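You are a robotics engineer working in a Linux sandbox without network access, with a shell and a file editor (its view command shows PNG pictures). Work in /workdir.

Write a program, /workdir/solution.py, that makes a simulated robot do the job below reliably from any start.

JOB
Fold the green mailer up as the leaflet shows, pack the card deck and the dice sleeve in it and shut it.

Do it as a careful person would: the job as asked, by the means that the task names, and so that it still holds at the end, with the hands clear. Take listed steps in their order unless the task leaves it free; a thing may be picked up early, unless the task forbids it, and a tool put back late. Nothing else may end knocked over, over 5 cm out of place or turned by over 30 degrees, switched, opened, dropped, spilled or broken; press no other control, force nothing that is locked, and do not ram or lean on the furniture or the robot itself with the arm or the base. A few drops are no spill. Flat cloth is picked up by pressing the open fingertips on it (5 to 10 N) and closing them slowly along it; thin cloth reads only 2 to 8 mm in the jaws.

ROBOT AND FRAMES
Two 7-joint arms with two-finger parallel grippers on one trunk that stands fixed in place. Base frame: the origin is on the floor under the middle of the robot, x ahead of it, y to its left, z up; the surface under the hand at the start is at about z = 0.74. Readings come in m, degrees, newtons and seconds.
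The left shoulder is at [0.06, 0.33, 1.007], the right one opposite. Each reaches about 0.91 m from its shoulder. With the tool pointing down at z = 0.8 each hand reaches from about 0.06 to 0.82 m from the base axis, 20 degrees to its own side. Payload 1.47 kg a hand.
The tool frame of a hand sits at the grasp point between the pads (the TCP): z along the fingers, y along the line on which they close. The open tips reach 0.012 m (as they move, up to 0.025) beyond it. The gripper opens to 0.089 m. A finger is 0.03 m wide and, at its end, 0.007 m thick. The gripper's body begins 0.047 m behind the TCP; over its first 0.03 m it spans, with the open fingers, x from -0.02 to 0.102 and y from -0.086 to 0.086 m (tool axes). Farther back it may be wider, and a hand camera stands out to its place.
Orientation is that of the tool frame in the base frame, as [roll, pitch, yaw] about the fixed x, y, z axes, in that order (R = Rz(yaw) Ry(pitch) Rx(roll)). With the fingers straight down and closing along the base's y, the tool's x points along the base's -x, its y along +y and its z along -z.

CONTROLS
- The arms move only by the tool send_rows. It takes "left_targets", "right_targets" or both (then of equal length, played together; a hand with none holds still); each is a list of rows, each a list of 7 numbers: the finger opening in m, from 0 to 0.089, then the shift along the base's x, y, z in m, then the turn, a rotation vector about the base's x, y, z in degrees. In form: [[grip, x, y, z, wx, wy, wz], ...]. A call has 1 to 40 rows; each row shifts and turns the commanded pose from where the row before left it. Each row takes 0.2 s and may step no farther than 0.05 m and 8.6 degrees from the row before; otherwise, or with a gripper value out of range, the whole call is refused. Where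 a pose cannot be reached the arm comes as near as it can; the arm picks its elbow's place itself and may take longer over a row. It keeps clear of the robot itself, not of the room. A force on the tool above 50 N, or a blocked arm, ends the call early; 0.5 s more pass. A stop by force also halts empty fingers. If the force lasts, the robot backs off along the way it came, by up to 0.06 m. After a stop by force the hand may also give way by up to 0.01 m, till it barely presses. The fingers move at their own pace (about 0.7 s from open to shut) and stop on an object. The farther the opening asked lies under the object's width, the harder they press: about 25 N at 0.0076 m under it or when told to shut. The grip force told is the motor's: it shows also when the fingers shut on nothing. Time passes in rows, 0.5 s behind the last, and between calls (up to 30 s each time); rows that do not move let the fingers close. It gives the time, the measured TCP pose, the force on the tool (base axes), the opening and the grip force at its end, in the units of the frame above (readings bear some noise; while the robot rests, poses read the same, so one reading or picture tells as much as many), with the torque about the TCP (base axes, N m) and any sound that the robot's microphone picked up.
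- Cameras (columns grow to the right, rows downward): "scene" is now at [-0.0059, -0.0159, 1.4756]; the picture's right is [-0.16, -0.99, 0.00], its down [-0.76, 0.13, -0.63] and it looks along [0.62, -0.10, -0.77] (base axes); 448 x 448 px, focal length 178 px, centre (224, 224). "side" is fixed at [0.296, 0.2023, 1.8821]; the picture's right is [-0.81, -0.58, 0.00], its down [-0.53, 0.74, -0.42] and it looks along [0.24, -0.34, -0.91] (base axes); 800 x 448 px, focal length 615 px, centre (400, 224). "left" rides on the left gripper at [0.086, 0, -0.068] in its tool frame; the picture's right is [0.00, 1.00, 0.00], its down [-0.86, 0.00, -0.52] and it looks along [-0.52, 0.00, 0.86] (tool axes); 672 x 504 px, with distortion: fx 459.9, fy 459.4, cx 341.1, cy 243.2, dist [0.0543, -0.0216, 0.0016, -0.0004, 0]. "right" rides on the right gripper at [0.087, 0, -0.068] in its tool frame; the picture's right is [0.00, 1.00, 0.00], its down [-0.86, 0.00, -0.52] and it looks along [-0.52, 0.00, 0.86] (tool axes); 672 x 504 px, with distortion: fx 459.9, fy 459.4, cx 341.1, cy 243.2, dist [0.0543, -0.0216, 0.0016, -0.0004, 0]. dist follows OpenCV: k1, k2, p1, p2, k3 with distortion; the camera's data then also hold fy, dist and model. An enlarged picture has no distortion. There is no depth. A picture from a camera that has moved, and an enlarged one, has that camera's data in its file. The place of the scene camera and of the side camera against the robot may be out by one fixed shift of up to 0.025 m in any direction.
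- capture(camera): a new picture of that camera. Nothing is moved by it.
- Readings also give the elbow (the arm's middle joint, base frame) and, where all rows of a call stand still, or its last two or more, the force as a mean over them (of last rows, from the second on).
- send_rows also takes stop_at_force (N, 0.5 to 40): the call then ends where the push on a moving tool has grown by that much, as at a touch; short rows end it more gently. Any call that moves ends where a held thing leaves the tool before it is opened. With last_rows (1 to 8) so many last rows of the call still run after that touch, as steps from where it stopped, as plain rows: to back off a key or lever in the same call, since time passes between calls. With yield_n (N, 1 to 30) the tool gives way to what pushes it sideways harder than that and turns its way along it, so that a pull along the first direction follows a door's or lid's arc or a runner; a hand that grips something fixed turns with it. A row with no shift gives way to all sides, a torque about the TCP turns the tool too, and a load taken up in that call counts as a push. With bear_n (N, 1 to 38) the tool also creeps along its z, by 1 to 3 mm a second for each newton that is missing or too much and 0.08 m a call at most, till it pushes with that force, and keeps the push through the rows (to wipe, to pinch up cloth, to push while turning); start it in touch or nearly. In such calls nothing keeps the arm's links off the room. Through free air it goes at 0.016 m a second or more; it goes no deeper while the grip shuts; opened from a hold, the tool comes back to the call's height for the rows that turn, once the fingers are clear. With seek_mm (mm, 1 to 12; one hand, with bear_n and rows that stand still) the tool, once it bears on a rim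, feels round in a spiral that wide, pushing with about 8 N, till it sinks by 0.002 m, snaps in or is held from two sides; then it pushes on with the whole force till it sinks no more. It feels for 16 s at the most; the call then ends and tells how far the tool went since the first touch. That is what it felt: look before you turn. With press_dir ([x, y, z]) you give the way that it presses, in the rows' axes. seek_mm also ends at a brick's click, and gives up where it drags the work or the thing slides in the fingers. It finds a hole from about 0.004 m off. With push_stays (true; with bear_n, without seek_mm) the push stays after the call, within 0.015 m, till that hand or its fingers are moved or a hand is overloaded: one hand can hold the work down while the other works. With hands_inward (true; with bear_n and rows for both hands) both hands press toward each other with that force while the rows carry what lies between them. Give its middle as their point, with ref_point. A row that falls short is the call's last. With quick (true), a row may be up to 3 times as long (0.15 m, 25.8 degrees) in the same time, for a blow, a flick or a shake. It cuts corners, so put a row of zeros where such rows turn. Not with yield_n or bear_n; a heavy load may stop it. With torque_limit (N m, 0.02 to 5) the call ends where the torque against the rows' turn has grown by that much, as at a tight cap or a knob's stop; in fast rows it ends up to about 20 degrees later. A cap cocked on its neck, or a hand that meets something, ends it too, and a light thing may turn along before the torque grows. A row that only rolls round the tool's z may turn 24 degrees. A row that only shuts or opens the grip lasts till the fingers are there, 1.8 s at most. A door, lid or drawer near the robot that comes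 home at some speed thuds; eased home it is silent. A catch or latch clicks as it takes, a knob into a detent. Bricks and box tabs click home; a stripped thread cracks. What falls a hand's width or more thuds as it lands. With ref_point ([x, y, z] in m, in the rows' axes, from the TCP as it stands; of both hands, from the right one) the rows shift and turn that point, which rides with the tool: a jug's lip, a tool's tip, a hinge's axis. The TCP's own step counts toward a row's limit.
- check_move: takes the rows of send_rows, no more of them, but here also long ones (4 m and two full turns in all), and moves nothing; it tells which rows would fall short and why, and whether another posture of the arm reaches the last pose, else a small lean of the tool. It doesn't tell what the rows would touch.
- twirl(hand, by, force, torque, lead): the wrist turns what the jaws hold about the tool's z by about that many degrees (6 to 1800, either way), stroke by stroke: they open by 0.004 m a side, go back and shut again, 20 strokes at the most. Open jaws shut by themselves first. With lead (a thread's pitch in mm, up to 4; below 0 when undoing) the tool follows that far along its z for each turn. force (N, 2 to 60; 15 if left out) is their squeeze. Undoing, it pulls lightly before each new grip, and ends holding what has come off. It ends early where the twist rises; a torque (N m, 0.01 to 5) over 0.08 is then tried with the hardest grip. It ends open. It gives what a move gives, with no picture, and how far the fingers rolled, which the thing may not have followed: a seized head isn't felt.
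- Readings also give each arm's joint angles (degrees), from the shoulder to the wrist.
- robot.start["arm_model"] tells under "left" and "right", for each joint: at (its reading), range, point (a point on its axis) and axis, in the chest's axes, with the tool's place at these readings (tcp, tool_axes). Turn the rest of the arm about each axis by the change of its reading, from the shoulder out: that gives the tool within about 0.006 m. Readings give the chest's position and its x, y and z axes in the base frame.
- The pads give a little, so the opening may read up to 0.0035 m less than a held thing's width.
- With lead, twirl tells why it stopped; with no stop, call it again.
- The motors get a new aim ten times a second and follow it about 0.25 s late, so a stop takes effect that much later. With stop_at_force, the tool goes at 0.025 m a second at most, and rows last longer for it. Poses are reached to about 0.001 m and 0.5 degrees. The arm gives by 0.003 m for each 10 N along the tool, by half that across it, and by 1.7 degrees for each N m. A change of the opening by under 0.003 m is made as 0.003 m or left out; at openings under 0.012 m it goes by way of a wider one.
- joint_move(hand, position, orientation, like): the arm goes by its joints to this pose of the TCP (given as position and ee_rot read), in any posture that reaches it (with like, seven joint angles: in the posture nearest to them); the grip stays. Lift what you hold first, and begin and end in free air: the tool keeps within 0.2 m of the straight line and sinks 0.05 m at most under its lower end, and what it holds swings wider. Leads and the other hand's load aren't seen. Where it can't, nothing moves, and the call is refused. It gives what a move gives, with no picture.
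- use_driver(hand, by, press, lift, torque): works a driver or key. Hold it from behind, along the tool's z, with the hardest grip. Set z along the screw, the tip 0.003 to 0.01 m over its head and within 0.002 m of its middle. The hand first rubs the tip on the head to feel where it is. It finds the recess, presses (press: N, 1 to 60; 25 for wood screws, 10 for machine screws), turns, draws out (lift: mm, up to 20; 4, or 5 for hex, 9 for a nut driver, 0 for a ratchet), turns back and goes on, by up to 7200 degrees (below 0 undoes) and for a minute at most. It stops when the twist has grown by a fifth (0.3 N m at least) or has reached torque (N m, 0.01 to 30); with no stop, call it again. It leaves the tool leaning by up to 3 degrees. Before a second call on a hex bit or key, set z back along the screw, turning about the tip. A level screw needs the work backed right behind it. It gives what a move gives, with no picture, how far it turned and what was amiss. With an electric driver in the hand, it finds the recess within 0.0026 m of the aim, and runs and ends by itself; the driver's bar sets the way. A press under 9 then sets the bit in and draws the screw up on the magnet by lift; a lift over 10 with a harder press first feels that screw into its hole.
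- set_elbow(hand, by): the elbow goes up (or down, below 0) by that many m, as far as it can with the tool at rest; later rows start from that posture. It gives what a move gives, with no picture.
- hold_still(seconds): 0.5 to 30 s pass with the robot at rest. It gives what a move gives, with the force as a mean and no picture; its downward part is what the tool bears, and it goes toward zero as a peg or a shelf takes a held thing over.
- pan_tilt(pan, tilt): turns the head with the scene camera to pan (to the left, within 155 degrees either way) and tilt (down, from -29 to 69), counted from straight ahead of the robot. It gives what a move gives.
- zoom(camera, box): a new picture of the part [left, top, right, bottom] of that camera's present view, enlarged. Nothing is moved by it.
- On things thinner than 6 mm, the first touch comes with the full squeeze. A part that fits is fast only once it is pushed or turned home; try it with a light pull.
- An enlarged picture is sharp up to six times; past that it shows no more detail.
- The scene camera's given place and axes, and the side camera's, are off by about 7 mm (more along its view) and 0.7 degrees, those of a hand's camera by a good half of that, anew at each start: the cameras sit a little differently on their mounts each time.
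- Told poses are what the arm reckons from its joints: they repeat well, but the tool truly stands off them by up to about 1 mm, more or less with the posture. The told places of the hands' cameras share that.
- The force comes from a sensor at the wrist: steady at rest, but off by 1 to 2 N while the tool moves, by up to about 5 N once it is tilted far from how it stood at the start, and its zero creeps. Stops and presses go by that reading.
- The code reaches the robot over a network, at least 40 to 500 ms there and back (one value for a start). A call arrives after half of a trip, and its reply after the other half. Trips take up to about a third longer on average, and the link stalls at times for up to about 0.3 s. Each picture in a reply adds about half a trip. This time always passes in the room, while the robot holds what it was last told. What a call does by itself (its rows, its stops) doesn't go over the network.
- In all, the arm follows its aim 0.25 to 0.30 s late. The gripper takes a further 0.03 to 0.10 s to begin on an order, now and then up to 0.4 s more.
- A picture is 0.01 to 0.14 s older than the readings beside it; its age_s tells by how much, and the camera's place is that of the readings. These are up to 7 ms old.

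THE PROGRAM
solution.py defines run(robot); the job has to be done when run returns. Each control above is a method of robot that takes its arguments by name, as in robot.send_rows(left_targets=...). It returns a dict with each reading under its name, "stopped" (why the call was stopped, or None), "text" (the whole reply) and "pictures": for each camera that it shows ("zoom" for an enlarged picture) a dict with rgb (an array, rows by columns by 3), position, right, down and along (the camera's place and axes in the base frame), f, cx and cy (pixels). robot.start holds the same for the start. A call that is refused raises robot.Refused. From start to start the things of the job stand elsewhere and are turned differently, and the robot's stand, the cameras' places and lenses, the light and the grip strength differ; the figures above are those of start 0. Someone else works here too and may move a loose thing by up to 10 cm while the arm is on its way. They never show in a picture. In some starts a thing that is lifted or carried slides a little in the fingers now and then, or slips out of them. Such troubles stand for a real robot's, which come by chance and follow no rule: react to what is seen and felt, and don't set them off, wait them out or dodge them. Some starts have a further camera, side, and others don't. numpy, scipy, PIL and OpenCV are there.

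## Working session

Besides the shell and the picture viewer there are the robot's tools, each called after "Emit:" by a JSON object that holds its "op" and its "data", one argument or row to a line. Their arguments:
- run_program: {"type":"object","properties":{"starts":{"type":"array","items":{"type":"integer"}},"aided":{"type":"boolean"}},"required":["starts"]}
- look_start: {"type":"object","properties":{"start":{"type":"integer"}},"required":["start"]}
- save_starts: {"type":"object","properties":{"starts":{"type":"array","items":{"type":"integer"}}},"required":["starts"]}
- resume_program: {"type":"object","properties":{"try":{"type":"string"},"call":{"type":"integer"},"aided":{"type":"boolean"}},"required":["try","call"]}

Start 0 reads:
time_s: 0.0
left_position: [0.5005, 0.6007, 1.0022]
left_ee_rot: [179.8, 0.0, 180.0]
left_force: [0.0, 0.0, 0.0]
left_wrist_torque: [0.0, 0.0, 0.0]
left_opening: 0.0888
left_grip_force: 0.0
left_joint angles: [-5.9, 8.7, -27.5, 101.6, 4.1, 70.6, 145.5]
left_elbow: [0.1471, 0.3629, 1.29]
right_position: [0.3788, -0.2662, 1.0813]
right_ee_rot: [-179.9, 0.1, 179.9]
right_force: [0.1, -0.1, 0.0]
right_wrist_torque: [0.0, 0.02, 0.0]
right_opening: 0.0888
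right_grip_force: 0.1
right_joint angles: [73.5, -45.0, -40.4, 124.1, -27.5, 92.7, -138.8]
right_elbow: [0.042, -0.5109, 1.2419]
chest position: [0.0002, 0.0, 1.0071]
chest axes: [[1.0, 0.0, 0.0], [0.0, 1.0, 0.0], [0.0, 0.0, 1.0]]
head pan, tilt: [-9.4, 50.7]
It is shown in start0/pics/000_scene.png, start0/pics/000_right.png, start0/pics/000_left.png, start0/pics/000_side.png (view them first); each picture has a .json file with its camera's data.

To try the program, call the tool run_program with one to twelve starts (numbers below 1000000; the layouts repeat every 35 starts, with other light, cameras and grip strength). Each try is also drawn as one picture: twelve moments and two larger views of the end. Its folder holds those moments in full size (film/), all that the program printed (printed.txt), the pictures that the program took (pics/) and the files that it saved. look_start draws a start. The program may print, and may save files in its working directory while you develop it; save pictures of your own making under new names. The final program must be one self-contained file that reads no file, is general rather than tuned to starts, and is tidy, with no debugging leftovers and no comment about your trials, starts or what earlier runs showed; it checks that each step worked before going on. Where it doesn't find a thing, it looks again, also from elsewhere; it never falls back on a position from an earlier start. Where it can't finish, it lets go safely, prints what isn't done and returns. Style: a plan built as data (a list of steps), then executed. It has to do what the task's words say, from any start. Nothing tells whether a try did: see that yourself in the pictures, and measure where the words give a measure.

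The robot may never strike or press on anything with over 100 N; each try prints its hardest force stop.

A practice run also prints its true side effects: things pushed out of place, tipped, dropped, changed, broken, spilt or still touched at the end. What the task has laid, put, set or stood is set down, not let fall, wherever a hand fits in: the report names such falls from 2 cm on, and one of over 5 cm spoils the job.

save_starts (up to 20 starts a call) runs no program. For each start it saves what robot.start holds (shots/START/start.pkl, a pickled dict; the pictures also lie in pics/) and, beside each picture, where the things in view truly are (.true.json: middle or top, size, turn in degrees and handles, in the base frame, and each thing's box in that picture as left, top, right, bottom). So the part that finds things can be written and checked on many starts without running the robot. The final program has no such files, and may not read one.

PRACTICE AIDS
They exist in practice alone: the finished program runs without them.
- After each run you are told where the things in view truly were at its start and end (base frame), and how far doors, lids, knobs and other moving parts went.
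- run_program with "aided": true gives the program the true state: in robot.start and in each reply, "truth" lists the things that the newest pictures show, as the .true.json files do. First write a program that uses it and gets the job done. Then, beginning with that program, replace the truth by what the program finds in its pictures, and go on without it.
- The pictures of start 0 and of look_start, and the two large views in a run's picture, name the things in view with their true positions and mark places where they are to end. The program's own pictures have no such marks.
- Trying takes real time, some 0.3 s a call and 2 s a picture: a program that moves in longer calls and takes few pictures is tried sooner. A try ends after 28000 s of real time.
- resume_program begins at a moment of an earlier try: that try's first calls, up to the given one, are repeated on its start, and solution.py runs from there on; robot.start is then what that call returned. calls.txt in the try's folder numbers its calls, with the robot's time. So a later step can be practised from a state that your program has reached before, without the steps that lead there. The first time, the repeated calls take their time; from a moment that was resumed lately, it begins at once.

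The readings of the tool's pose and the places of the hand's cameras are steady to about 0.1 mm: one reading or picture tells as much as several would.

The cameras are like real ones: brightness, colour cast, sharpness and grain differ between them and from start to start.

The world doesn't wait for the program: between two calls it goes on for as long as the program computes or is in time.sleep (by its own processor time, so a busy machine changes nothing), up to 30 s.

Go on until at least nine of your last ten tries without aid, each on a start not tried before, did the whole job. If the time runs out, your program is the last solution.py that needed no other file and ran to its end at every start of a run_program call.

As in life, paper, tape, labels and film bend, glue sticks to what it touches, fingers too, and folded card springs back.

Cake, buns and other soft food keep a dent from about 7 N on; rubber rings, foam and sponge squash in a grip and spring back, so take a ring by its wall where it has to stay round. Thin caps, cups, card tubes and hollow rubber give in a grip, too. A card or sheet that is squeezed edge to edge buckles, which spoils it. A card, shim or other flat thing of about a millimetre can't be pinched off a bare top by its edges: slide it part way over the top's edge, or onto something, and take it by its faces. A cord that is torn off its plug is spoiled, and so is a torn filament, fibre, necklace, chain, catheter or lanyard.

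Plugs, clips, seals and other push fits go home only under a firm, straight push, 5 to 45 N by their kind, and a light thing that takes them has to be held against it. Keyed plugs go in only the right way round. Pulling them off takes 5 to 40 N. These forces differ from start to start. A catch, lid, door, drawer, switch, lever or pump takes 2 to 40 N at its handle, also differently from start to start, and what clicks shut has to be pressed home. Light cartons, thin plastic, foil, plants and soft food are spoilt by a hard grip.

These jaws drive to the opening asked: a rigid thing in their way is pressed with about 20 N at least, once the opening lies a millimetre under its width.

```bash
cd /workdir; ls -laR . | head -50; cat start0/pics/*.json; nproc; free -g; python3 -V; pip list 2>/dev/null
```

```text
.:
total 16
drwxr-xr-x  4 agent agent 4096 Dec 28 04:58 .
drwxr-xr-x 22 root  root  4096 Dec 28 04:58 ..
drwxr-xr-x  2 agent agent 4096 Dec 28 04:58 pics
drwxr-xr-x  3 agent agent 4096 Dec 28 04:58 start0

./pics:
total 8
drwxr-xr-x 2 agent agent 4096 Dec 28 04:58 .
drwxr-xr-x 4 agent agent 4096 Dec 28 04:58 ..

./start0:
total 12
drwxr-xr-x 3 agent agent 4096 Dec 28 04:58 .
drwxr-xr-x 4 agent agent 4096 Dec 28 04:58 ..
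drwxr-xr-x 2 agent agent 4096 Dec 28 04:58 pics

./start0/pics:
total 1584
drwxr-xr-x 2 agent agent   4096 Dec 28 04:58 .
drwxr-xr-x 3 agent agent   4096 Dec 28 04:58 ..
-rw-r--r-- 1 agent agent    275 Jan  1  1970 000_left.json
-rw-r--r-- 1 agent agent 365408 Jan  1  1970 000_left.png
-rw-r--r-- 1 agent agent    275 Jan  1  1970 000_right.json
-rw-r--r-- 1 agent agent 419766 Jan  1  1970 000_right.png
-rw-r--r-- 1 agent agent    200 Jan  1  1970 000_scene.json
-rw-r--r-- 1 agent agent 318134 Jan  1  1970 000_scene.png
-rw-r--r-- 1 agent agent    197 Jan  1  1970 000_side.json
-rw-r--r-- 1 agent agent 483428 Jan  1  1970 000_side.png
{"position": [0.4133, 0.5999, 1.0703], "right": [-0.0005, 1.0, 0.0038], "down": [0.8558, -0.0015, 0.5174], "along": [0.5174, 0.0035, -0.8558], "f": 459.9, "cx": 341.1, "cy": 243.2, "fy": 459.4, "dist": [0.0543, -0.0216, 0.0016, -0.0004, 0], "model": "radial", "age_s": 0.044}{"position": [0.2923, -0.2663, 1.1492], "right": [0.0023, 1.0, -0.001], "down": [0.8545, -0.0014, 0.5195], "along": [0.5195, -0.0021, -0.8545], "f": 459.9, "cx": 341.1, "cy": 243.2, "fy": 459.4, "dist": [0.0543, -0.0216, 0.0016, -0.0004, 0], "model": "radial", "age_s": 0.05}{"position": [-0.0059, -0.0159, 1.4756], "right": [-0.1634, -0.9866, 0.0], "down": [-0.7633, 0.1264, -0.6335], "along": [0.625, -0.1035, -0.7737], "f": 177.8, "cx": 224.0, "cy": 224.0, "age_s": 0.025}{"position": [0.296, 0.2023, 1.8821], "right": [-0.8142, -0.5807, 0.0], "down": [-0.528, 0.7403, -0.4163], "along": [0.2417, -0.3389, -0.9092], "f": 615.4, "cx": 400.0, "cy": 224.0, "age_s": 0.024}2
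               total        used        free      shared  buff/cache   available
Mem:               3           0           3           0           0           3
Swap:              0           0           0
Python 3.13.15
```

View /workdir/start0/pics/000_scene.png

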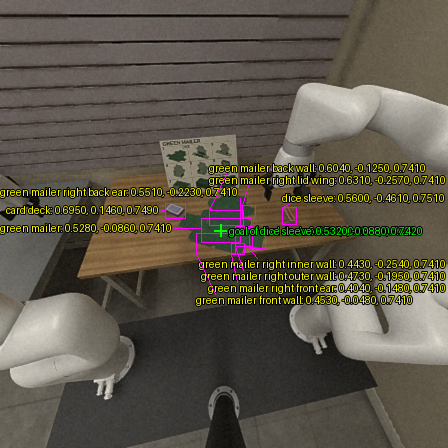

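View /workdir/start0/pics/000_right.png

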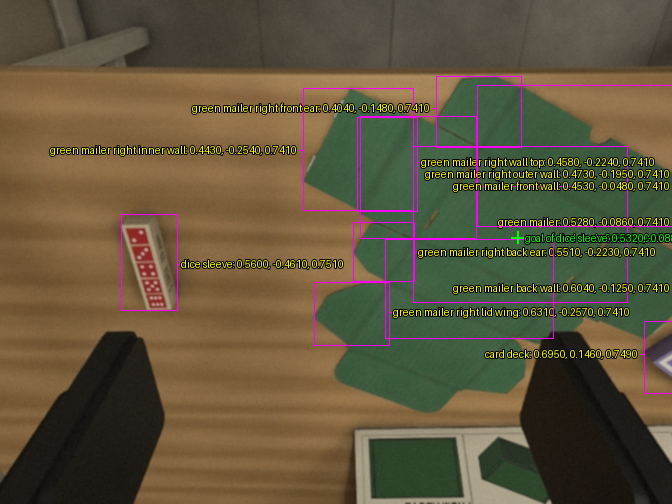

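View /workdir/start0/pics/000_left.png

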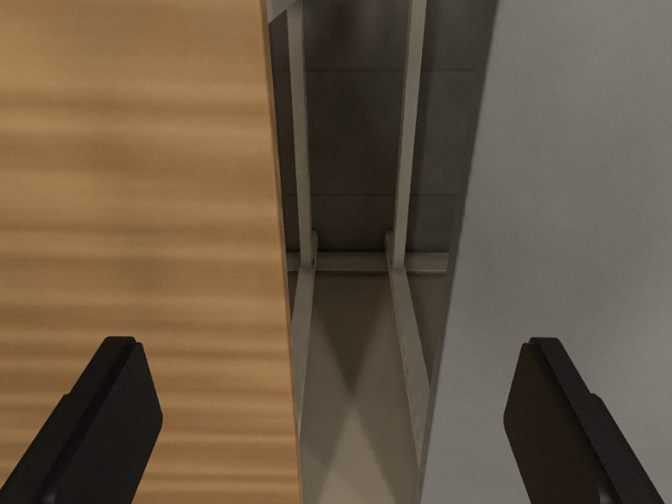

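View /workdir/start0/pics/000_side.png

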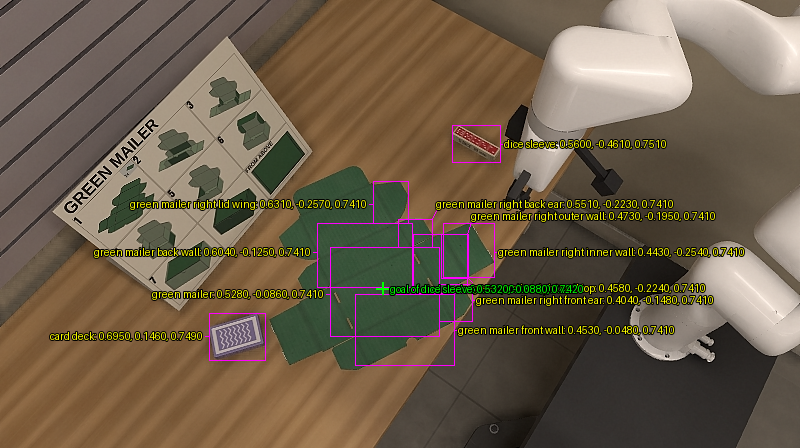

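Emit:
{"op": "save_starts", "data": {
  "starts": [0,1,2,3,4,5,6,7,8,9,10,11,12,13,14,15,16,17,18,19]
}}

```text
shots/0: start.pkl, pics/000_scene.true.json, pics/000_right.true.json, pics/000_left.true.json, pics/000_side.true.json
shots/1: start.pkl, pics/000_scene.true.json, pics/000_right.true.json, pics/000_left.true.json, pics/000_side.true.json
shots/2: start.pkl, pics/000_scene.true.json, pics/000_right.true.json, pics/000_left.true.json, pics/000_side.true.json
shots/3: start.pkl, pics/000_scene.true.json, pics/000_right.true.json, pics/000_left.true.json, pics/000_side.true.json
shots/4: start.pkl, pics/000_scene.true.json, pics/000_right.true.json, pics/000_left.true.json, pics/000_side.true.json
shots/5: start.pkl, pics/000_scene.true.json, pics/000_right.true.json, pics/000_left.true.json, pics/000_side.true.json
shots/6: start.pkl, pics/000_scene.true.json, pics/000_right.true.json, pics/000_left.true.json, pics/000_side.true.json
shots/7: start.pkl, pics/000_scene.true.json, pics/000_right.true.json, pics/000_left.true.json, pics/000_side.true.json
shots/8: start.pkl, pics/000_scene.true.json, pics/000_right.true.json, pics/000_left.true.json, pics/000_side.true.json
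shots/9: start.pkl, pics/000_scene.true.json, pics/000_right.true.json, pics/000_left.true.json, pics/000_side.true.json
shots/10: start.pkl, pics/000_scene.true.json, pics/000_right.true.json, pics/000_left.true.json, pics/000_side.true.json
shots/11: start.pkl, pics/000_scene.true.json, pics/000_right.true.json, pics/000_left.true.json, pics/000_side.true.json
shots/12: start.pkl, pics/000_scene.true.json, pics/000_right.true.json, pics/000_left.true.json, pics/000_side.true.json
shots/13: start.pkl, pics/000_scene.true.json, pics/000_right.true.json, pics/000_left.true.json, pics/000_side.true.json
shots/14: start.pkl, pics/000_scene.true.json, pics/000_right.true.json, pics/000_left.true.json, pics/000_side.true.json
shots/15: start.pkl, pics/000_scene.true.json, pics/000_right.true.json, pics/000_left.true.json, pics/000_side.true.json
shots/16: start.pkl, pics/000_scene.true.json, pics/000_right.true.json, pics/000_left.true.json, pics/000_side.true.json
shots/17: start.pkl, pics/000_scene.true.json, pics/000_right.true.json, pics/000_left.true.json, pics/000_side.true.json
shots/18: start.pkl, pics/000_scene.true.json, pics/000_right.true.json, pics/000_left.true.json, pics/000_side.true.json
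shots/19: start.pkl, pics/000_scene.true.json, pics/000_right.true.json, pics/000_left.true.json, pics/000_side.true.json
```

```bash
cd /workdir; cat > solution.py <<'E'
import pickle
def run(robot):
    print({k:(v if k not in('pictures',) else list(v)) for k,v in robot.start.items()})
    r=robot.zoom(camera='side', box=[40,20,340,320])
    r=robot.zoom(camera='scene', box=[150,125,250,215])
    r=robot.zoom(camera='side', box=[250,150,520,390])
    print(r['text'])
    print(dir(robot))
E
python3 -c "import numpy,scipy,cv2,PIL;print(numpy.__version__,scipy.__version__,cv2.__version__)"; python3 -c "import mujoco"; python3 -c "import matplotlib"; which gcc g++ cc
```

```text
2.3.5 1.16.1 4.12.0Traceback (most recent call last):
  File "<string>", line 1, in <module>
    import matplotlib
ModuleNotFoundError: No module named 'matplotlib'
which: no gcc in (/usr/local/sbin:/usr/local/bin:/usr/sbin:/usr/bin:/sbin:/bin)
which: no g++ in (/usr/local/sbin:/usr/local/bin:/usr/sbin:/usr/bin:/sbin:/bin)
which: no cc in (/usr/local/sbin:/usr/local/bin:/usr/sbin:/usr/bin:/sbin:/bin)
```

Emit:
{"op": "run_program", "data": {
  "starts": [0],
  "aided": true
}}

```text
start 0: the program ran to its end; ended at 1 s after 3 calls; force stops 0; side effects: none; picture: runs/002_start0/film.png
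truly, at the start (base frame, m): green mailer middle [0.528, -0.086, 0.741], turned -117.0 degrees; card deck middle [0.695, 0.146, 0.749], turned 143.0 degrees; green mailer inside top [0.532, -0.088, 0.742], turned -117.0 degrees; dice sleeve middle [0.56, -0.461, 0.751], turned 1.0 degrees; green mailer right inner wall middle [0.443, -0.254, 0.741], turned to 0.0 degrees (shut 90.0, open 0.0); green mailer right wall top middle [0.458, -0.224, 0.741], turned to 0.0 degrees (shut 90.0, open 0.0); green mailer right outer wall middle [0.473, -0.195, 0.741], turned to -0.0 degrees (shut 90.0, open 0.0); green mailer right front ear middle [0.404, -0.148, 0.741], turned to -0.0 degrees (shut 90.0, open 0.0); green mailer right back ear middle [0.551, -0.223, 0.741], turned to 0.0 degrees (shut 90.0, open 0.0); green mailer front wall middle [0.453, -0.048, 0.741], turned to 0.0 degrees (shut 90.0, open 0.0); green mailer right lid wing middle [0.631, -0.257, 0.741], turned to 0.0 degrees (shut 90.0, open 0.0); green mailer back wall middle [0.604, -0.125, 0.741], turned to -0.0 degrees (shut 90.0, open 0.0)
truly, at the end (base frame, m): green mailer middle [0.528, -0.086, 0.741], turned -117.0 degrees; card deck middle [0.695, 0.146, 0.749], turned 143.0 degrees; green mailer inside top [0.532, -0.088, 0.742], turned -117.0 degrees; dice sleeve middle [0.56, -0.461, 0.751], turned 1.0 degrees; green mailer right inner wall middle [0.443, -0.254, 0.741], turned to 0.0 degrees (shut 90.0, open 0.0); green mailer right wall top middle [0.458, -0.224, 0.741], turned to 0.0 degrees (shut 90.0, open 0.0); green mailer right outer wall middle [0.473, -0.195, 0.741], turned to -0.0 degrees (shut 90.0, open 0.0); green mailer right front ear middle [0.404, -0.148, 0.741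], turned to -0.0 degrees (shut 90.0, open 0.0); green mailer right back ear middle [0.551, -0.223, 0.741], turned to 0.0 degrees (shut 90.0, open 0.0); green mailer front wall middle [0.453, -0.048, 0.741], turned to 0.0 degrees (shut 90.0, open 0.0); green mailer right lid wing middle [0.631, -0.257, 0.741], turned to 0.0 degrees (shut 90.0, open 0.0); green mailer back wall middle [0.604, -0.125, 0.741], turned to -0.0 degrees (shut 90.0, open 0.0)
truly, parts that move: green mailer right inner wall turns from 90 (shut) to 0 (open) degrees: 0 at the start, 0 to 0 on the way, 0 at the end; green mailer right wall top turns from 90 (shut) to 0 (open) degrees: 0 at the start, 0 to 0 on the way, 0 at the end; green mailer right outer wall turns from 90 (shut) to 0 (open) degrees: -0 at the start, -0 to -0 on the way, -0 at the end; green mailer right front ear turns from 90 (shut) to 0 (open) degrees: -0 at the start, -0 to -0 on the way, -0 at the end; green mailer right back ear turns from 90 (shut) to 0 (open) degrees: 0 at the start, 0 to 0 on the way, 0 at the end; green mailer front wall turns from 90 (shut) to 0 (open) degrees: 0 at the start, 0 to 0 on the way, 0 at the end; green mailer right lid wing turns from 90 (shut) to 0 (open) degrees: 0 at the start, 0 to 0 on the way, 0 at the end; green mailer back wall turns from 90 (shut) to 0 (open) degrees: -0 at the start, -0 to -0 on the way, -0 at the end
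shut_open': [90.0, 0.0]}, {'name': 'green mailer right lid wing', 'centre': [0.631, -0.257, 0.741], 'handles': [[0.63, -0.282, 0.741]], 'moves': 'turns', 'axis': [-0.89, 0.46, 0.0], 'pivot': [0.64, -0.236, 0.741], 'now': 0.0, 'shut_open': [90.0, 0.0]}, {'name': 'green mailer back wall', 'centre': [0.604, -0.125, 0.741], 'moves': 'turns', 'axis': [-0.46, -0.89, 0.0], 'pivot': [0.576, -0.11, 0.741], 'now': -0.0, 'shut_open': [90.0, 0.0]}], 'pictures': ['scene', 'right', 'left', 'side'], 'arm_model': {'left': {'at': [-5.94, 8.72, -27.51, 101.6, 4.1, 70.61, 145.48], 'range': [[-175.0, 175.0], [-116.0, 118.0], [-175.0, 175.0], [-3.0, 181.0], [-175.0, 175.0], [-95.0, 178.0], [-175.0, 175.0]], 'point': [[0.06, 0.33, 0.0], [0.06, 0.33, 0.0], [0.1042, 0.3346, 0.2896], [0.1475, 0.3635, 0.2826], [0.4379, 0.5567, 0.2423], [0.4379, 0.5567, 0.2423], [0.5005, 0.6001, 0.1454]], 'axis': [[0.0, 0.0, -1.0], [-0.1035, 0.9946, 0.0], [-0.1508, -0.0157, -0.9884], [-0.5459, 0.8349, 0.07], [-0.777, -0.5357, 0.3305], [-0.5669, 0.8238, 0.0025], [0.0001, -0.003, 1.0]], 'slides': [False, False, False, False, False, False, False], 'tcp': [0.5004, 0.6006, -0.0044], 'tool_axes': [[-1.0, -0.0003, 0.0001], [-0.0003, 1.0, 0.003], [-0.0001, 0.003, -1.0]]}, 'right': {'at': [73.52, -44.98, -40.43, 124.14, -27.48, 92.75, -138.84], 'range': [[-175.0, 175.0], [-116.0, 118.0], [-175.0, 175.0], [-3.0, 181.0], [-175.0, 175.0], [-95.0, 178.0], [-175.0, 175.0]], 'point': [[0.06, -0.33, 0.0], [0.06, -0.33, 0.0], [0.0012, -0.5286, 0.2072], [0.0419, -0.5112, 0.2355], [0.3209, -0.3157, 0.3208], [0.3209, -0.3157, 0.3208], [0.3784, -0.266, 0.2239]], 'axis': [[0.0, 0.0, 1.0], [-0.9589, 0.2838, 0.0], [-0.2006, -0.6778, 0.7073], [-0.5998, 0.6558, 0.4584], [0.7537, 0.6555, 0.0483], [-0.6561, 0.7546, -0.0028], [0.0022, -0.0018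, -1.0]], 'slides': [False, False, False, False, False, False, False], 'tcp': [0.3788, -0.2663, 0.0741], 'tool_axes': [[-1.0, 0.0026, -0.0022], [0.0026, 1.0, -0.0018], [0.0022, -0.0018, -1.0]]}}}
1.87 times; it has an f, cx and cy of its own
['Refused', '__class__', '__delattr__', '__dict__', '__dir__', '__doc__', '__eq__', '__firstlineno__', '__format__', '__ge__', '__getattr__', '__getattribute__', '__getstate__', '__gt__', '__hash__', '__init__', '__init_subclass__', '__le__', '__lt__', '__module__', '__ne__', '__new__', '__reduce__', '__reduce_ex__', '__repr__', '__setattr__', '__sizeof__', '__static_attributes__', '__str__', '__subclasshook__', '__weakref__', '_answer', '_n', 'start']
```

```bash
cd /workdir; ls -R runs shots/0 pics; cat runs/002_start0/printed.txt | head -c 6000; echo; cat shots/0/pics/000_side.true.json
```

```text
pics:

runs:
002_start0

runs/002_start0:
calls.txt
film
film.png
pics
printed.txt
solution.py

runs/002_start0/film:
00_0s.png
01_0s.png
02_0s.png
03_0s.png
04_0s.png
05_0s.png
06_1s.png
07_1s.png
08_1s.png
09_1s.png
10_1s.png
11_1s.png

runs/002_start0/pics:
000_left.json
000_left.png
000_right.json
000_right.png
000_scene.json
000_scene.png
000_side.json
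000_side.png
001_zoom.json
001_zoom.png
002_zoom.json
002_zoom.png
003_zoom.json
003_zoom.png

shots/0:
pics
start.pkl

shots/0/pics:
000_left.json
000_left.png
000_left.true.json
000_right.json
000_right.png
000_right.true.json
000_scene.json
000_scene.png
000_scene.true.json
000_side.json
000_side.png
000_side.true.json
{'stopped': None, 'text': 'time_s: 0.0\nleft_position: [0.5005, 0.6007, 1.0022]\nleft_ee_rot: [179.8, 0.0, 180.0]\nleft_force: [0.0, 0.0, 0.0]\nleft_wrist_torque: [0.0, 0.0, 0.0]\nleft_opening: 0.0888\nleft_grip_force: 0.0\nleft_joint angles: [-5.9, 8.7, -27.5, 101.6, 4.1, 70.6, 145.5]\nleft_elbow: [0.1471, 0.3629, 1.29]\nright_position: [0.3788, -0.2662, 1.0813]\nright_ee_rot: [-179.9, 0.1, 179.9]\nright_force: [0.1, -0.1, 0.0]\nright_wrist_torque: [0.0, 0.02, 0.0]\nright_opening: 0.0888\nright_grip_force: 0.1\nright_joint angles: [73.5, -45.0, -40.4, 124.1, -27.5, 92.7, -138.8]\nright_elbow: [0.042, -0.5109, 1.2419]\nchest position: [0.0002, 0.0, 1.0071]\nchest axes: [[1.0, 0.0, 0.0], [0.0, 1.0, 0.0], [0.0, 0.0, 1.0]]\nhead pan, tilt: [-9.4, 50.7]', 'time_s': 0.0, 'left_position': [0.5005, 0.6007, 1.0022], 'left_ee_rot': [179.8, 0.0, 180.0], 'left_force': [0.0, 0.0, 0.0], 'left_wrist_torque': [0.0, 0.0, 0.0], 'left_opening': 0.0888, 'left_grip_force': 0.0, 'left_joint angles': [-5.9, 8.7, -27.5, 101.6, 4.1, 70.6, 145.5], 'left_elbow': [0.1471, 0.3629, 1.29], 'right_position': [0.3788, -0.2662, 1.0813], 'right_ee_rot': [-179.9, 0.1, 179.9], 'right_force': [0.1, -0.1, 0.0], 'right_wrist_torque': [0.0, 0.02, 0.0], 'right_opening': 0.0888, 'right_grip_force': 0.1, 'right_joint angles': [73.5, -45.0, -40.4, 124.1, -27.5, 92.7, -138.8], 'right_elbow': [0.042, -0.5109, 1.2419], 'chest position': [0.0002, 0.0, 1.0071], 'chest axes': [[1.0, 0.0, 0.0], [0.0, 1.0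, 0.0], [0.0, 0.0, 1.0]], 'head pan, tilt': [-9.4, 50.7], 'truth': [{'name': 'green mailer', 'centre': [0.528, -0.086, 0.741], 'size': [0.181, 0.107, 0.002], 'yaw': -117.0, 'tilt': 0, 'foot_top_z': [0.74, 0.742]}, {'name': 'card deck', 'centre': [0.695, 0.146, 0.749], 'size': [0.059, 0.091, 0.019], 'yaw': 143.0, 'tilt': 0, 'foot_top_z': [0.74, 0.759]}, {'name': 'green mailer inside', 'top': [0.532, -0.088, 0.742], 'size': [0.142, 0.081], 'yaw': -117.0}, {'name': 'dice sleeve', 'centre': [0.56, -0.461, 0.751], 'size': [0.104, 0.026, 0.022], 'yaw': 1.0, 'tilt': 0, 'foot_top_z': [0.74, 0.762]}, {'name': 'green mailer right inner wall', 'centre': [0.443, -0.254, 0.741], 'handles': [[0.432, -0.274, 0.741]], 'moves': 'turns', 'axis': [-0.89, 0.46, 0.0], 'pivot': [0.457, -0.226, 0.741], 'now': 0.0, 'shut_open': [90.0, 0.0]}, {'name': 'green mailer right wall top', 'centre': [0.458, -0.224, 0.741], 'moves': 'turns', 'axis': [-0.89, 0.46, 0.0], 'pivot': [0.459, -0.222, 0.741], 'now': 0.0, 'shut_open': [90.0, 0.0]}, {'name': 'green mailer right outer wall', 'centre': [0.473, -0.195, 0.741], 'moves': 'turns', 'axis': [-0.89, 0.46, 0.0], 'pivot': [0.487, -0.167, 0.741], 'now': -0.0, 'shut_open': [90.0, 0.0]}, {'name': 'green mailer right front ear', 'centre': [0.404, -0.148, 0.741], 'handles': [[0.399, -0.166, 0.741]], 'moves': 'turns', 'axis': [-0.89, 0.46, 0.0], 'pivot': [0.412, -0.126, 0.741], 'now': -0.0, 'shut_open': [90.0, 0.0]}, {'name': 'green mailer right back ear', 'centre': [0.551, -0.223, 0.741], 'handles': [[0.54, -0.238, 0.741]], 'moves': 'turns', 'axis': [-0.89, 0.46, 0.0], 'pivot': [0.564, -0.204, 0.741], 'now': 0.0, 'shut_open': [90.0, 0.0]}, {'name': 'green mailer front wall', 'centre': [0.453, -0.048, 0.741], 'moves': 'turns', 'axis': [0.46, 0.89, 0.0], 'pivot': [0.481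, -0.062, 0.741], 'now': 0.0, 'shut_open': [90.0, 0.0]}, {'name': 'green mailer right lid wing', 'centre': [0.631, -0.257, 0.741], 'handles': [[0.63, -0.282, 0.741]], 'moves': 'turns', 'axis': [-0.89, 0.46, 0.0], 'pivot': [0.64, -0.236, 0.741], 'now': 0.0, 'shut_open': [90.0, 0.0]}, {'name': 'green mailer back wall', 'centre': [0.604, -0.125, 0.741], 'moves': 'turns', 'axis': [-0.46, -0.89, 0.0], 'pivot': [0.576, -0.11, 0.741], 'now': -0.0, 'shut_open': [90.0, 0.0]}], 'pictures': ['scene', 'right', 'left', 'side'], 'arm_model': {'left': {'at': [-5.94, 8.72, -27.51, 101.6, 4.1, 70.61, 145.48], 'range': [[-175.0, 175.0], [-116.0, 118.0], [-175.0, 175.0], [-3.0, 181.0], [-175.0, 175.0], [-95.0, 178.0], [-175.0, 175.0]], 'point': [[0.06, 0.33, 0.0], [0.06, 0.33, 0.0], [0.1042, 0.3346, 0.2896], [0.1475, 0.3635, 0.2826], [0.4379, 0.5567, 0.2423], [0.4379, 0.5567, 0.2423], [0.5005, 0.6001, 0.1454]], 'axis': [[0.0, 0.0, -1.0], [-0.1035, 0.9946, 0.0], [-0.1508, -0.0157, -0.9884], [-0.5459, 0.8349, 0.07], [-0.777, -0.5357, 0.3305], [-0.5669, 0.8238, 0.0025], [0.0001, -0.003, 1.0]], 'slides': [False, False, False, False, False, False, False], 'tcp': [0.5004, 0.6006, -0.0044], 'tool_axes': [[-1.0, -0.0003, 0.0001], [-0.0003, 1.0, 0.003], [-0.0001, 0.003, -1.0]]}, 'right': {'at': [73.52, -44.98, -40.43, 124.14, -27.48, 92.75, -138.84], 'range': [[-175.0, 175.0], [-116.0, 118.0], [-175.0, 175.0], [-3.0, 181.0], [-175.0, 175.0], [-95.0, 178.0], [-175.0, 175.0]], 'point': [[0.06, -0.33, 0.0], [0.06, -0.33, 0.0], [0.0012, -0.5286, 0.2072], [0.0419, -0.5112, 0.2355], [0.3209, -0.3157, 0.3208], [0.3209, -0.3157, 0.3208], [0.3784, -0.266, 0.2239]], 'axis': [[0.0, 0.0, 1.0], [-0.9589, 0.2838, 0.0], [-0.2006, -0.6778, 0.7073], [-0.5998, 0.6558, 0.4584], [0.7537, 0.6555, 0.0483], [-0.6561, 0.7546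, -0.0028], [0.0022, -0.0018, -1.0]], 'slides': [False, False, False, False, False, False, False], 'tcp': [0.3788, -0.2663, 0.0741], 'tool_axes': [[-1.0, 0.0026, -0.0022], [0.0026, 1.0, -0.0018], [0.0022, -0.0018, -1.0]]}}}
1.87 times; it has an f, cx and cy of its own
['Refused', '__class__', '__delattr__', '__dict__', '__dir__', '__doc__', '__eq__', '__firstlineno__', '__format__', '__ge__', '__getattr__', '__getattribute__', '__getstate__', '__gt__', '__hash__', '__init__', '__init_subclass__', '__le__', '__lt__', '__module__', '__ne__', '__new__', '__reduce__', '__reduce_ex__', '__repr__', '__setattr__', '__sizeof__', '__static_attributes__', '__str__', '__subclasshook__', '__weakref__', '_answer', '_n', 'start']

{"time_s": 0.0, "things": [{"name": "green mailer", "centre": [0.528, -0.086, 0.741], "size": [0.181, 0.107, 0.002], "yaw": -117.0, "tilt": 0, "foot_top_z": [0.74, 0.742], "box": [330, 247, 439, 336]}, {"name": "card deck", "centre": [0.695, 0.146, 0.749], "size": [0.059, 0.091, 0.019], "yaw": 143.0, "tilt": 0, "foot_top_z": [0.74, 0.759], "box": [209, 313, 265, 360]}, {"name": "green mailer inside", "top": [0.532, -0.088, 0.742], "size": [0.142, 0.081], "yaw": -117.0}, {"name": "dice sleeve", "centre": [0.56, -0.461, 0.751], "size": [0.104, 0.026, 0.022], "yaw": 1.0, "tilt": 0, "foot_top_z": [0.74, 0.762], "box": [452, 125, 500, 162]}, {"name": "green mailer right inner wall", "centre": [0.443, -0.254, 0.741], "handles": [[0.432, -0.274, 0.741]], "moves": "turns", "axis": [-0.89, 0.46, 0.0], "pivot": [0.457, -0.226, 0.741], "now": 0.0, "shut_open": [90.0, 0.0], "box": [443, 223, 494, 277]}, {"name": "green mailer right wall top", "centre": [0.458, -0.224, 0.741], "moves": "turns", "axis": [-0.89, 0.46, 0.0], "pivot": [0.459, -0.222, 0.741], "now": 0.0, "shut_open":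 [90.0, 0.0], "box": [441, 234, 468, 278]}, {"name": "green mailer right outer wall", "centre": [0.473, -0.195, 0.741], "moves": "turns", "axis": [-0.89, 0.46, 0.0], "pivot": [0.487, -0.167, 0.741], "now": -0.0, "shut_open": [90.0, 0.0], "box": [413, 234, 467, 293]}, {"name": "green mailer right front ear", "centre": [0.404, -0.148, 0.741], "handles": [[0.399, -0.166, 0.741]], "moves": "turns", "axis": [-0.89, 0.46, 0.0], "pivot": [0.412, -0.126, 0.741], "now": -0.0, "shut_open": [90.0, 0.0], "box": [439, 284, 472, 321]}, {"name": "green mailer right back ear", "centre": [0.551, -0.223, 0.741], "handles": [[0.54, -0.238, 0.741]], "moves": "turns", "axis": [-0.89, 0.46, 0.0], "pivot": [0.564, -0.204, 0.741], "now": 0.0, "shut_open": [90.0, 0.0], "box": [398, 219, 432, 247]}, {"name": "green mailer front wall", "centre": [0.453, -0.048, 0.741], "moves": "turns", "axis": [0.46, 0.89, 0.0], "pivot": [0.481, -0.062, 0.741], "now": 0.0, "shut_open": [90.0, 0.0], "box": [355, 294, 454, 365]}, {"name": "green mailer right lid wing", "centre": [0.631, -0.257, 0.741], "handles": [[0.63, -0.282, 0.741]], "moves": "turns", "axis": [-0.89, 0.46, 0.0], "pivot": [0.64, -0.236, 0.741], "now": 0.0, "shut_open": [90.0, 0.0], "box": [373, 181, 408, 223]}, {"name": "green mailer back wall", "centre": [0.604, -0.125, 0.741], "moves": "turns", "axis": [-0.46, -0.89, 0.0], "pivot": [0.576, -0.11, 0.741], "now": -0.0, "shut_open": [90.0, 0.0], "box": [317, 223, 412, 287]}]}
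```

View /workdir/runs/002_start0/pics/001_zoom.png

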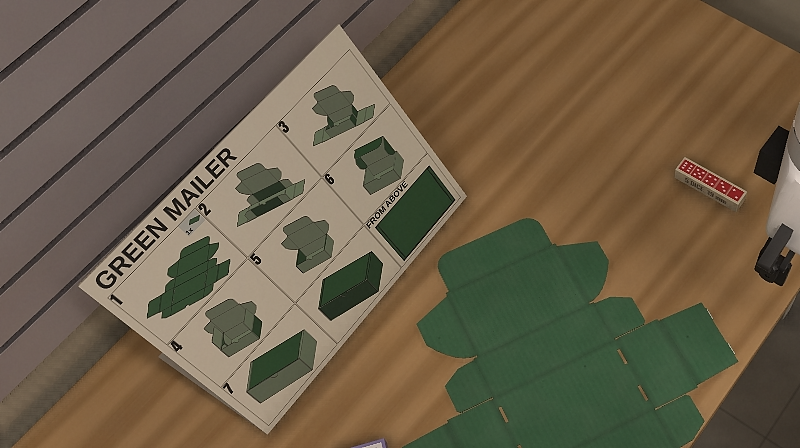

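View /workdir/runs/002_start0/pics/002_zoom.png

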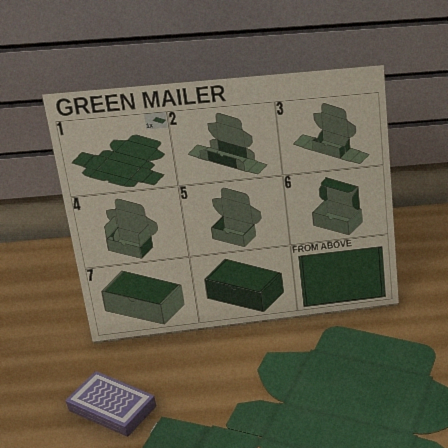

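View /workdir/runs/002_start0/pics/003_zoom.png

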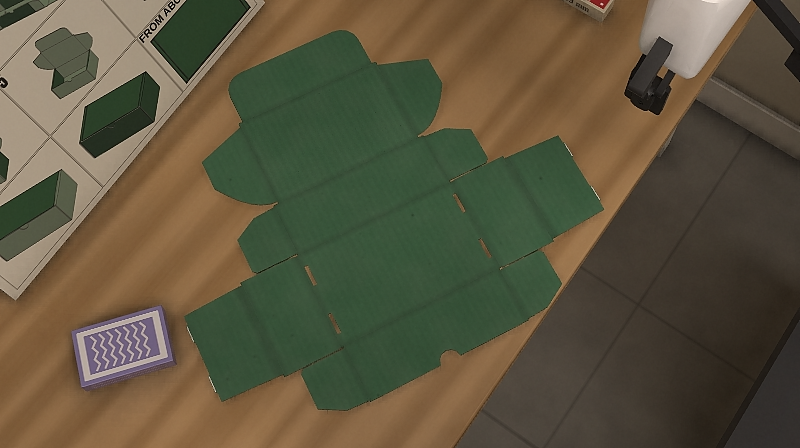

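```bash
cd /workdir; cat > /tmp/a.py <<'E'
import json,glob,pickle,numpy as np
from PIL import Image
ims=[]
for s in range(20):
    st=pickle.load(open(f'shots/{s}/start.pkl','rb'))
    T={}
    for f in glob.glob(f'shots/{s}/pics/*.true.json'):
        for t in json.load(open(f))['things']: T[t['name']]=t
    print(s,list(st['pictures']),st['left_position'],st['right_position'],st['head pan, tilt'], st['chest position'])
    for n in ['green mailer','green mailer inside','card deck','dice sleeve']:
        t=T.get(n)
        if t: print('    ',n,t.get('centre',t.get('top')),t['size'],t['yaw'])
    print('    ',[n for n in T if n not in ['green mailer','green mailer inside','card deck','dice sleeve'] and not n.startswith('green mailer r')])
    ims.append(st['pictures']['scene']['rgb'][100:330,70:380])
a=np.vstack([np.hstack(ims[i*5:i*5+5]) for i in range(4)])
Image.fromarray(a).save('/tmp/m.png')
E
python3 /tmp/a.py
```

```text
0 ['scene', 'right', 'left', 'side'] [0.5005, 0.6007, 1.0022] [0.3788, -0.2662, 1.0813] [-9.4, 50.7] [0.0002, 0.0, 1.0071]
     green mailer [0.528, -0.086, 0.741] [0.181, 0.107, 0.002] -117.0
     green mailer inside [0.532, -0.088, 0.742] [0.142, 0.081] -117.0
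     card deck [0.695, 0.146, 0.749] [0.059, 0.091, 0.019] 143.0
     dice sleeve [0.56, -0.461, 0.751] [0.104, 0.026, 0.022] 1.0
     ['green mailer front wall', 'green mailer back wall']
1 ['scene', 'right', 'left', 'side'] [0.4418, 0.1361, 0.9842] [0.4717, -0.3002, 0.9715] [-3.4, 64.3] [-0.0001, -0.0002, 1.0071]
     green mailer [0.491, -0.029, 0.741] [0.181, 0.107, 0.002] -106.0
     green mailer inside [0.495, -0.03, 0.742] [0.142, 0.081] -106.0
     card deck [0.426, 0.34, 0.749] [0.059, 0.091, 0.019] -95.0
     dice sleeve [0.444, -0.426, 0.751] [0.104, 0.026, 0.022] 46.0
     ['green mailer left front ear', 'green mailer left wall top', 'green mailer left outer wall', 'green mailer left inner wall', 'green mailer front wall', 'green mailer left back ear']
2 ['scene', 'right', 'left', 'side'] [0.5062, 0.5892, 1.0191] [0.2848, -0.6614, 1.0773] [-10.3, 38.6] [0.0001, -0.0003, 1.007]
     green mailer [0.598, -0.132, 0.741] [0.181, 0.107, 0.002] -119.0
     green mailer inside [0.601, -0.134, 0.742] [0.142, 0.081] -119.0
     card deck [0.743, 0.091, 0.751] [0.059, 0.091, 0.019] 124.0
     dice sleeve [0.735, -0.438, 0.751] [0.104, 0.026, 0.022] -151.0
     []
3 ['scene', 'right', 'left', 'side'] [0.4267, 0.1791, 1.0689] [0.4396, -0.1442, 1.0467] [-0.2, 41.3] [0.0, -0.0001, 1.007]
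     green mailer [0.569, 0.037, 0.741] [0.181, 0.107, 0.002] -44.0
     green mailer inside [0.572, 0.04, 0.742] [0.142, 0.081] -44.0
     card deck [0.535, 0.336, 0.749] [0.059, 0.091, 0.019] -151.0
     dice sleeve [0.514, -0.221, 0.751] [0.104, 0.026, 0.022] -42.0
     ['green mailer left inner wall', 'green mailer left wall top', 'green mailer front wall', 'green mailer left outer wall', 'green mailer left back ear', 'green mailer left front ear', 'green mailer left lid wing', 'green mailer back wall']
4 ['scene', 'right', 'left', 'side'] [0.4369, 0.153, 1.0391] [0.4403, -0.1433, 1.0328] [-4.3, 53.8] [-0.0, -0.0001, 1.0069]
     green mailer [0.574, 0.037, 0.741] [0.181, 0.107, 0.002] -148.0
     green mailer inside [0.576, 0.034, 0.742] [0.142, 0.081] -148.0
     card deck [0.614, 0.297, 0.749] [0.059, 0.091, 0.019] 94.0
     dice sleeve [0.623, -0.313, 0.751] [0.104, 0.026, 0.022] 34.0
     ['green mailer front wall', 'green mailer left front ear', 'green mailer back wall', 'green mailer lid', 'green mailer left outer wall', 'green mailer tuck flap']
5 ['scene', 'right', 'left', 'side'] [0.4551, 0.0868, 1.0184] [0.4615, -0.2959, 0.9983] [-3.9, 51.7] [-0.0, -0.0, 1.0069]
     green mailer [0.576, -0.162, 0.741] [0.181, 0.107, 0.002] -14.0
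     green mailer inside [0.577, -0.158, 0.742] [0.142, 0.081] -14.0
     card deck [0.63, 0.289, 0.749] [0.059, 0.091, 0.019] -174.0
     dice sleeve [0.5, -0.395, 0.751] [0.104, 0.026, 0.022] 54.0
     ['green mailer left front ear', 'green mailer front wall', 'green mailer left lid wing', 'green mailer left outer wall', 'green mailer left wall top', 'green mailer left back ear', 'green mailer left inner wall', 'green mailer tuck flap', 'green mailer lid', 'green mailer back wall']
6 ['scene', 'right', 'left', 'side'] [0.4051, 0.3493, 1.0586] [0.4607, -0.0516, 1.0169] [6.4, 47.4] [-0.0001, 0.0002, 1.0068]
     green mailer [0.5, 0.128, 0.741] [0.181, 0.107, 0.002] -104.0
     green mailer inside [0.504, 0.127, 0.742] [0.142, 0.081] -104.0
     card deck [0.623, 0.431, 0.749] [0.059, 0.091, 0.019] 98.0
     dice sleeve [0.417, -0.246, 0.751] [0.104, 0.026, 0.022] -122.0
     ['green mailer left front ear', 'green mailer back wall', 'green mailer front wall', 'green mailer left inner wall', 'green mailer left wall top', 'green mailer left outer wall']
7 ['scene', 'right', 'left', 'side'] [0.4761, 0.2423, 1.0103] [0.4327, -0.1639, 1.0371] [6.4, 61.9] [-0.0001, -0.0, 1.0072]
     green mailer [0.58, 0.007, 0.741] [0.181, 0.107, 0.002] -33.0
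     green mailer inside [0.583, 0.01, 0.742] [0.142, 0.081] -33.0
     card deck [0.424, 0.299, 0.749] [0.059, 0.091, 0.019] -15.0
     dice sleeve [0.576, -0.261, 0.751] [0.104, 0.026, 0.022] -136.0
     ['green mailer left lid wing', 'green mailer left back ear', 'green mailer left inner wall', 'green mailer left wall top', 'green mailer left outer wall', 'green mailer front wall', 'green mailer left front ear', 'green mailer lid', 'green mailer back wall', 'green mailer tuck flap']
8 ['scene', 'right', 'left', 'side'] [0.4546, 0.0866, 1.0052] [0.4358, -0.3085, 1.0407] [-9.7, 52.2] [0.0001, -0.0, 1.0071]
     green mailer [0.5, -0.068, 0.741] [0.181, 0.107, 0.002] -154.0
     green mailer inside [0.502, -0.071, 0.742] [0.142, 0.081] -154.0
     card deck [0.467, 0.182, 0.749] [0.059, 0.091, 0.019] -117.0
     dice sleeve [0.441, -0.356, 0.751] [0.104, 0.026, 0.022] -31.0
     ['green mailer front wall', 'green mailer left front ear', 'green mailer left outer wall', 'green mailer left wall top', 'green mailer lid', 'green mailer tuck flap', 'green mailer left inner wall']
9 ['scene', 'right', 'left', 'side'] [0.4729, 0.1288, 1.002] [0.5272, -0.2227, 0.9776] [-1.2, 54.1] [-0.0, -0.0001, 1.007]
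     green mailer [0.491, -0.104, 0.741] [0.181, 0.107, 0.002] -6.0
     green mailer inside [0.492, -0.1, 0.742] [0.142, 0.081] -6.0
     card deck [0.463, 0.361, 0.749] [0.059, 0.091, 0.019] 125.0
     dice sleeve [0.448, -0.285, 0.751] [0.104, 0.026, 0.022] -37.0
     ['green mailer front wall', 'green mailer tuck flap', 'green mailer lid', 'green mailer left lid wing', 'green mailer left front ear', 'green mailer back wall', 'green mailer left back ear']
10 ['scene', 'right', 'left', 'side'] [0.4611, 0.0406, 0.9773] [0.4669, -0.4253, 1.0614] [-10.9, 52.4] [-0.0, -0.0003, 1.0071]
     green mailer [0.562, -0.161, 0.741] [0.181, 0.107, 0.002] -133.0
     green mailer inside [0.565, -0.164, 0.742] [0.142, 0.081] -133.0
     card deck [0.529, 0.178, 0.749] [0.059, 0.091, 0.019] 24.0
     dice sleeve [0.508, -0.378, 0.751] [0.104, 0.026, 0.022] 73.0
     ['green mailer left front ear', 'green mailer front wall', 'green mailer left outer wall', 'green mailer left wall top', 'green mailer left inner wall', 'green mailer left back ear']
11 ['scene', 'right', 'left', 'side'] [0.388, 0.0546, 1.0824] [0.4316, -0.3146, 1.0117] [-6.5, 57.4] [0.0001, 0.0, 1.007]
     green mailer [0.416, -0.086, 0.741] [0.181, 0.107, 0.002] -73.0
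     green mailer inside [0.42, -0.085, 0.742] [0.142, 0.081] -73.0
     card deck [0.527, 0.232, 0.749] [0.059, 0.091, 0.019] -32.0
     dice sleeve [0.403, -0.35, 0.751] [0.104, 0.026, 0.022] 155.0
     ['green mailer left wall top', 'green mailer left outer wall', 'green mailer left inner wall', 'green mailer left back ear', 'green mailer front wall', 'green mailer left front ear']
12 ['scene', 'right', 'left', 'side'] [0.4532, 0.0927, 1.0211] [0.4129, -0.2715, 1.0821] [-16.0, 54.1] [-0.0, -0.0, 1.0071]
     green mailer [0.583, -0.095, 0.741] [0.181, 0.107, 0.002] -51.0
     green mailer inside [0.586, -0.093, 0.742] [0.142, 0.081] -51.0
     card deck [0.514, 0.188, 0.749] [0.059, 0.091, 0.019] -112.0
     dice sleeve [0.513, -0.497, 0.751] [0.104, 0.026, 0.022] 154.0
     ['green mailer left inner wall', 'green mailer left wall top', 'green mailer left outer wall', 'green mailer left back ear', 'green mailer left front ear', 'green mailer left lid wing', 'green mailer back wall', 'green mailer front wall', 'green mailer lid', 'green mailer tuck flap']
13 ['scene', 'right', 'left', 'side'] [0.4248, 0.1839, 1.0219] [0.6121, -0.2395, 0.987] [8.5, 57.3] [0.0, 0.0001, 1.007]
     green mailer [0.477, 0.025, 0.741] [0.181, 0.107, 0.002] -73.0
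     green mailer inside [0.481, 0.026, 0.742] [0.142, 0.081] -73.0
     card deck [0.431, 0.448, 0.749] [0.059, 0.091, 0.019] -7.0
     dice sleeve [0.485, -0.284, 0.751] [0.104, 0.026, 0.022] -112.0
     ['green mailer left wall top', 'green mailer left inner wall', 'green mailer left outer wall', 'green mailer left front ear', 'green mailer left back ear', 'green mailer left lid wing']
14 ['scene', 'right', 'left', 'side'] [0.4707, 0.6429, 0.9915] [0.4707, -0.2036, 1.001] [-0.1, 60.8] [0.0001, 0.0, 1.007]
     green mailer [0.551, -0.084, 0.741] [0.181, 0.107, 0.002] -94.0
     green mailer inside [0.555, -0.084, 0.742] [0.142, 0.081] -94.0
     card deck [0.714, 0.327, 0.749] [0.059, 0.091, 0.019] -145.0
     dice sleeve [0.578, -0.368, 0.751] [0.104, 0.026, 0.022] -149.0
     ['green mailer front wall', 'green mailer back wall', 'green mailer left front ear', 'green mailer left outer wall', 'green mailer lid', 'green mailer left back ear']
15 ['scene', 'right', 'left', 'side'] [0.4584, 0.0626, 0.981] [0.475, -0.3737, 1.0125] [-12.8, 44.6] [0.0001, -0.0001, 1.007]
     green mailer [0.556, -0.149, 0.741] [0.181, 0.107, 0.002] -67.0
     green mailer inside [0.56, -0.148, 0.742] [0.142, 0.081] -67.0
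     card deck [0.612, 0.212, 0.749] [0.059, 0.091, 0.019] -138.0
     dice sleeve [0.535, -0.488, 0.751] [0.104, 0.026, 0.022] -164.0
     ['green mailer left inner wall', 'green mailer left wall top', 'green mailer left outer wall', 'green mailer left front ear', 'green mailer left back ear', 'green mailer left lid wing', 'green mailer front wall', 'green mailer back wall']
16 ['scene', 'right', 'left', 'side'] [0.6067, 0.2274, 0.9867] [0.5499, -0.2787, 1.0032] [-6.3, 57.3] [-0.0001, -0.0001, 1.007]
     green mailer [0.539, -0.043, 0.741] [0.181, 0.107, 0.002] -111.0
     green mailer inside [0.543, -0.045, 0.742] [0.142, 0.081] -111.0
     card deck [0.637, 0.353, 0.749] [0.059, 0.091, 0.019] 168.0
     dice sleeve [0.576, -0.44, 0.751] [0.104, 0.026, 0.022] 151.0
     ['green mailer left inner wall', 'green mailer left wall top', 'green mailer left outer wall', 'green mailer left front ear', 'green mailer left back ear', 'green mailer back wall']
17 ['scene', 'right', 'left', 'side'] [0.442, 0.1366, 1.0213] [0.411, -0.2117, 1.0631] [-0.9, 50.2] [-0.0001, 0.0001, 1.0071]
     green mailer [0.474, -0.071, 0.741] [0.181, 0.107, 0.002] -90.0
     green mailer inside [0.478, -0.071, 0.742] [0.142, 0.081] -90.0
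     card deck [0.562, 0.214, 0.749] [0.059, 0.091, 0.019] 42.0
     dice sleeve [0.578, -0.377, 0.751] [0.104, 0.026, 0.022] 0.0
     ['green mailer left inner wall', 'green mailer left wall top', 'green mailer left outer wall', 'green mailer left front ear', 'green mailer left back ear', 'green mailer front wall', 'green mailer left lid wing']
18 ['scene', 'right', 'left', 'side'] [0.419, 0.1964, 1.0745] [0.5167, -0.219, 0.9998] [-3.8, 51.6] [-0.0001, -0.0001, 1.007]
     green mailer [0.534, -0.023, 0.741] [0.181, 0.107, 0.002] -63.0
     green mailer inside [0.538, -0.021, 0.742] [0.142, 0.081] -63.0
     card deck [0.525, 0.252, 0.749] [0.059, 0.091, 0.019] 59.0
     dice sleeve [0.524, -0.344, 0.751] [0.104, 0.026, 0.022] 30.0
     ['green mailer front wall', 'green mailer left inner wall', 'green mailer left wall top', 'green mailer left outer wall', 'green mailer back wall', 'green mailer left front ear', 'green mailer left back ear']
19 ['scene', 'right', 'left', 'side'] [0.4352, 0.1588, 1.0236] [0.4851, -0.3369, 0.9765] [-11.0, 59.1] [-0.0, 0.0002, 1.0071]
     green mailer [0.501, -0.046, 0.741] [0.181, 0.107, 0.002] -59.0
     green mailer inside [0.505, -0.044, 0.742] [0.142, 0.081] -59.0
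     card deck [0.59, 0.251, 0.749] [0.059, 0.091, 0.019] 152.0
     dice sleeve [0.446, -0.452, 0.751] [0.104, 0.026, 0.022] -35.0
     ['green mailer left inner wall', 'green mailer left wall top', 'green mailer left outer wall', 'green mailer left back ear', 'green mailer left lid wing', 'green mailer left front ear', 'green mailer front wall', 'green mailer back wall']
```

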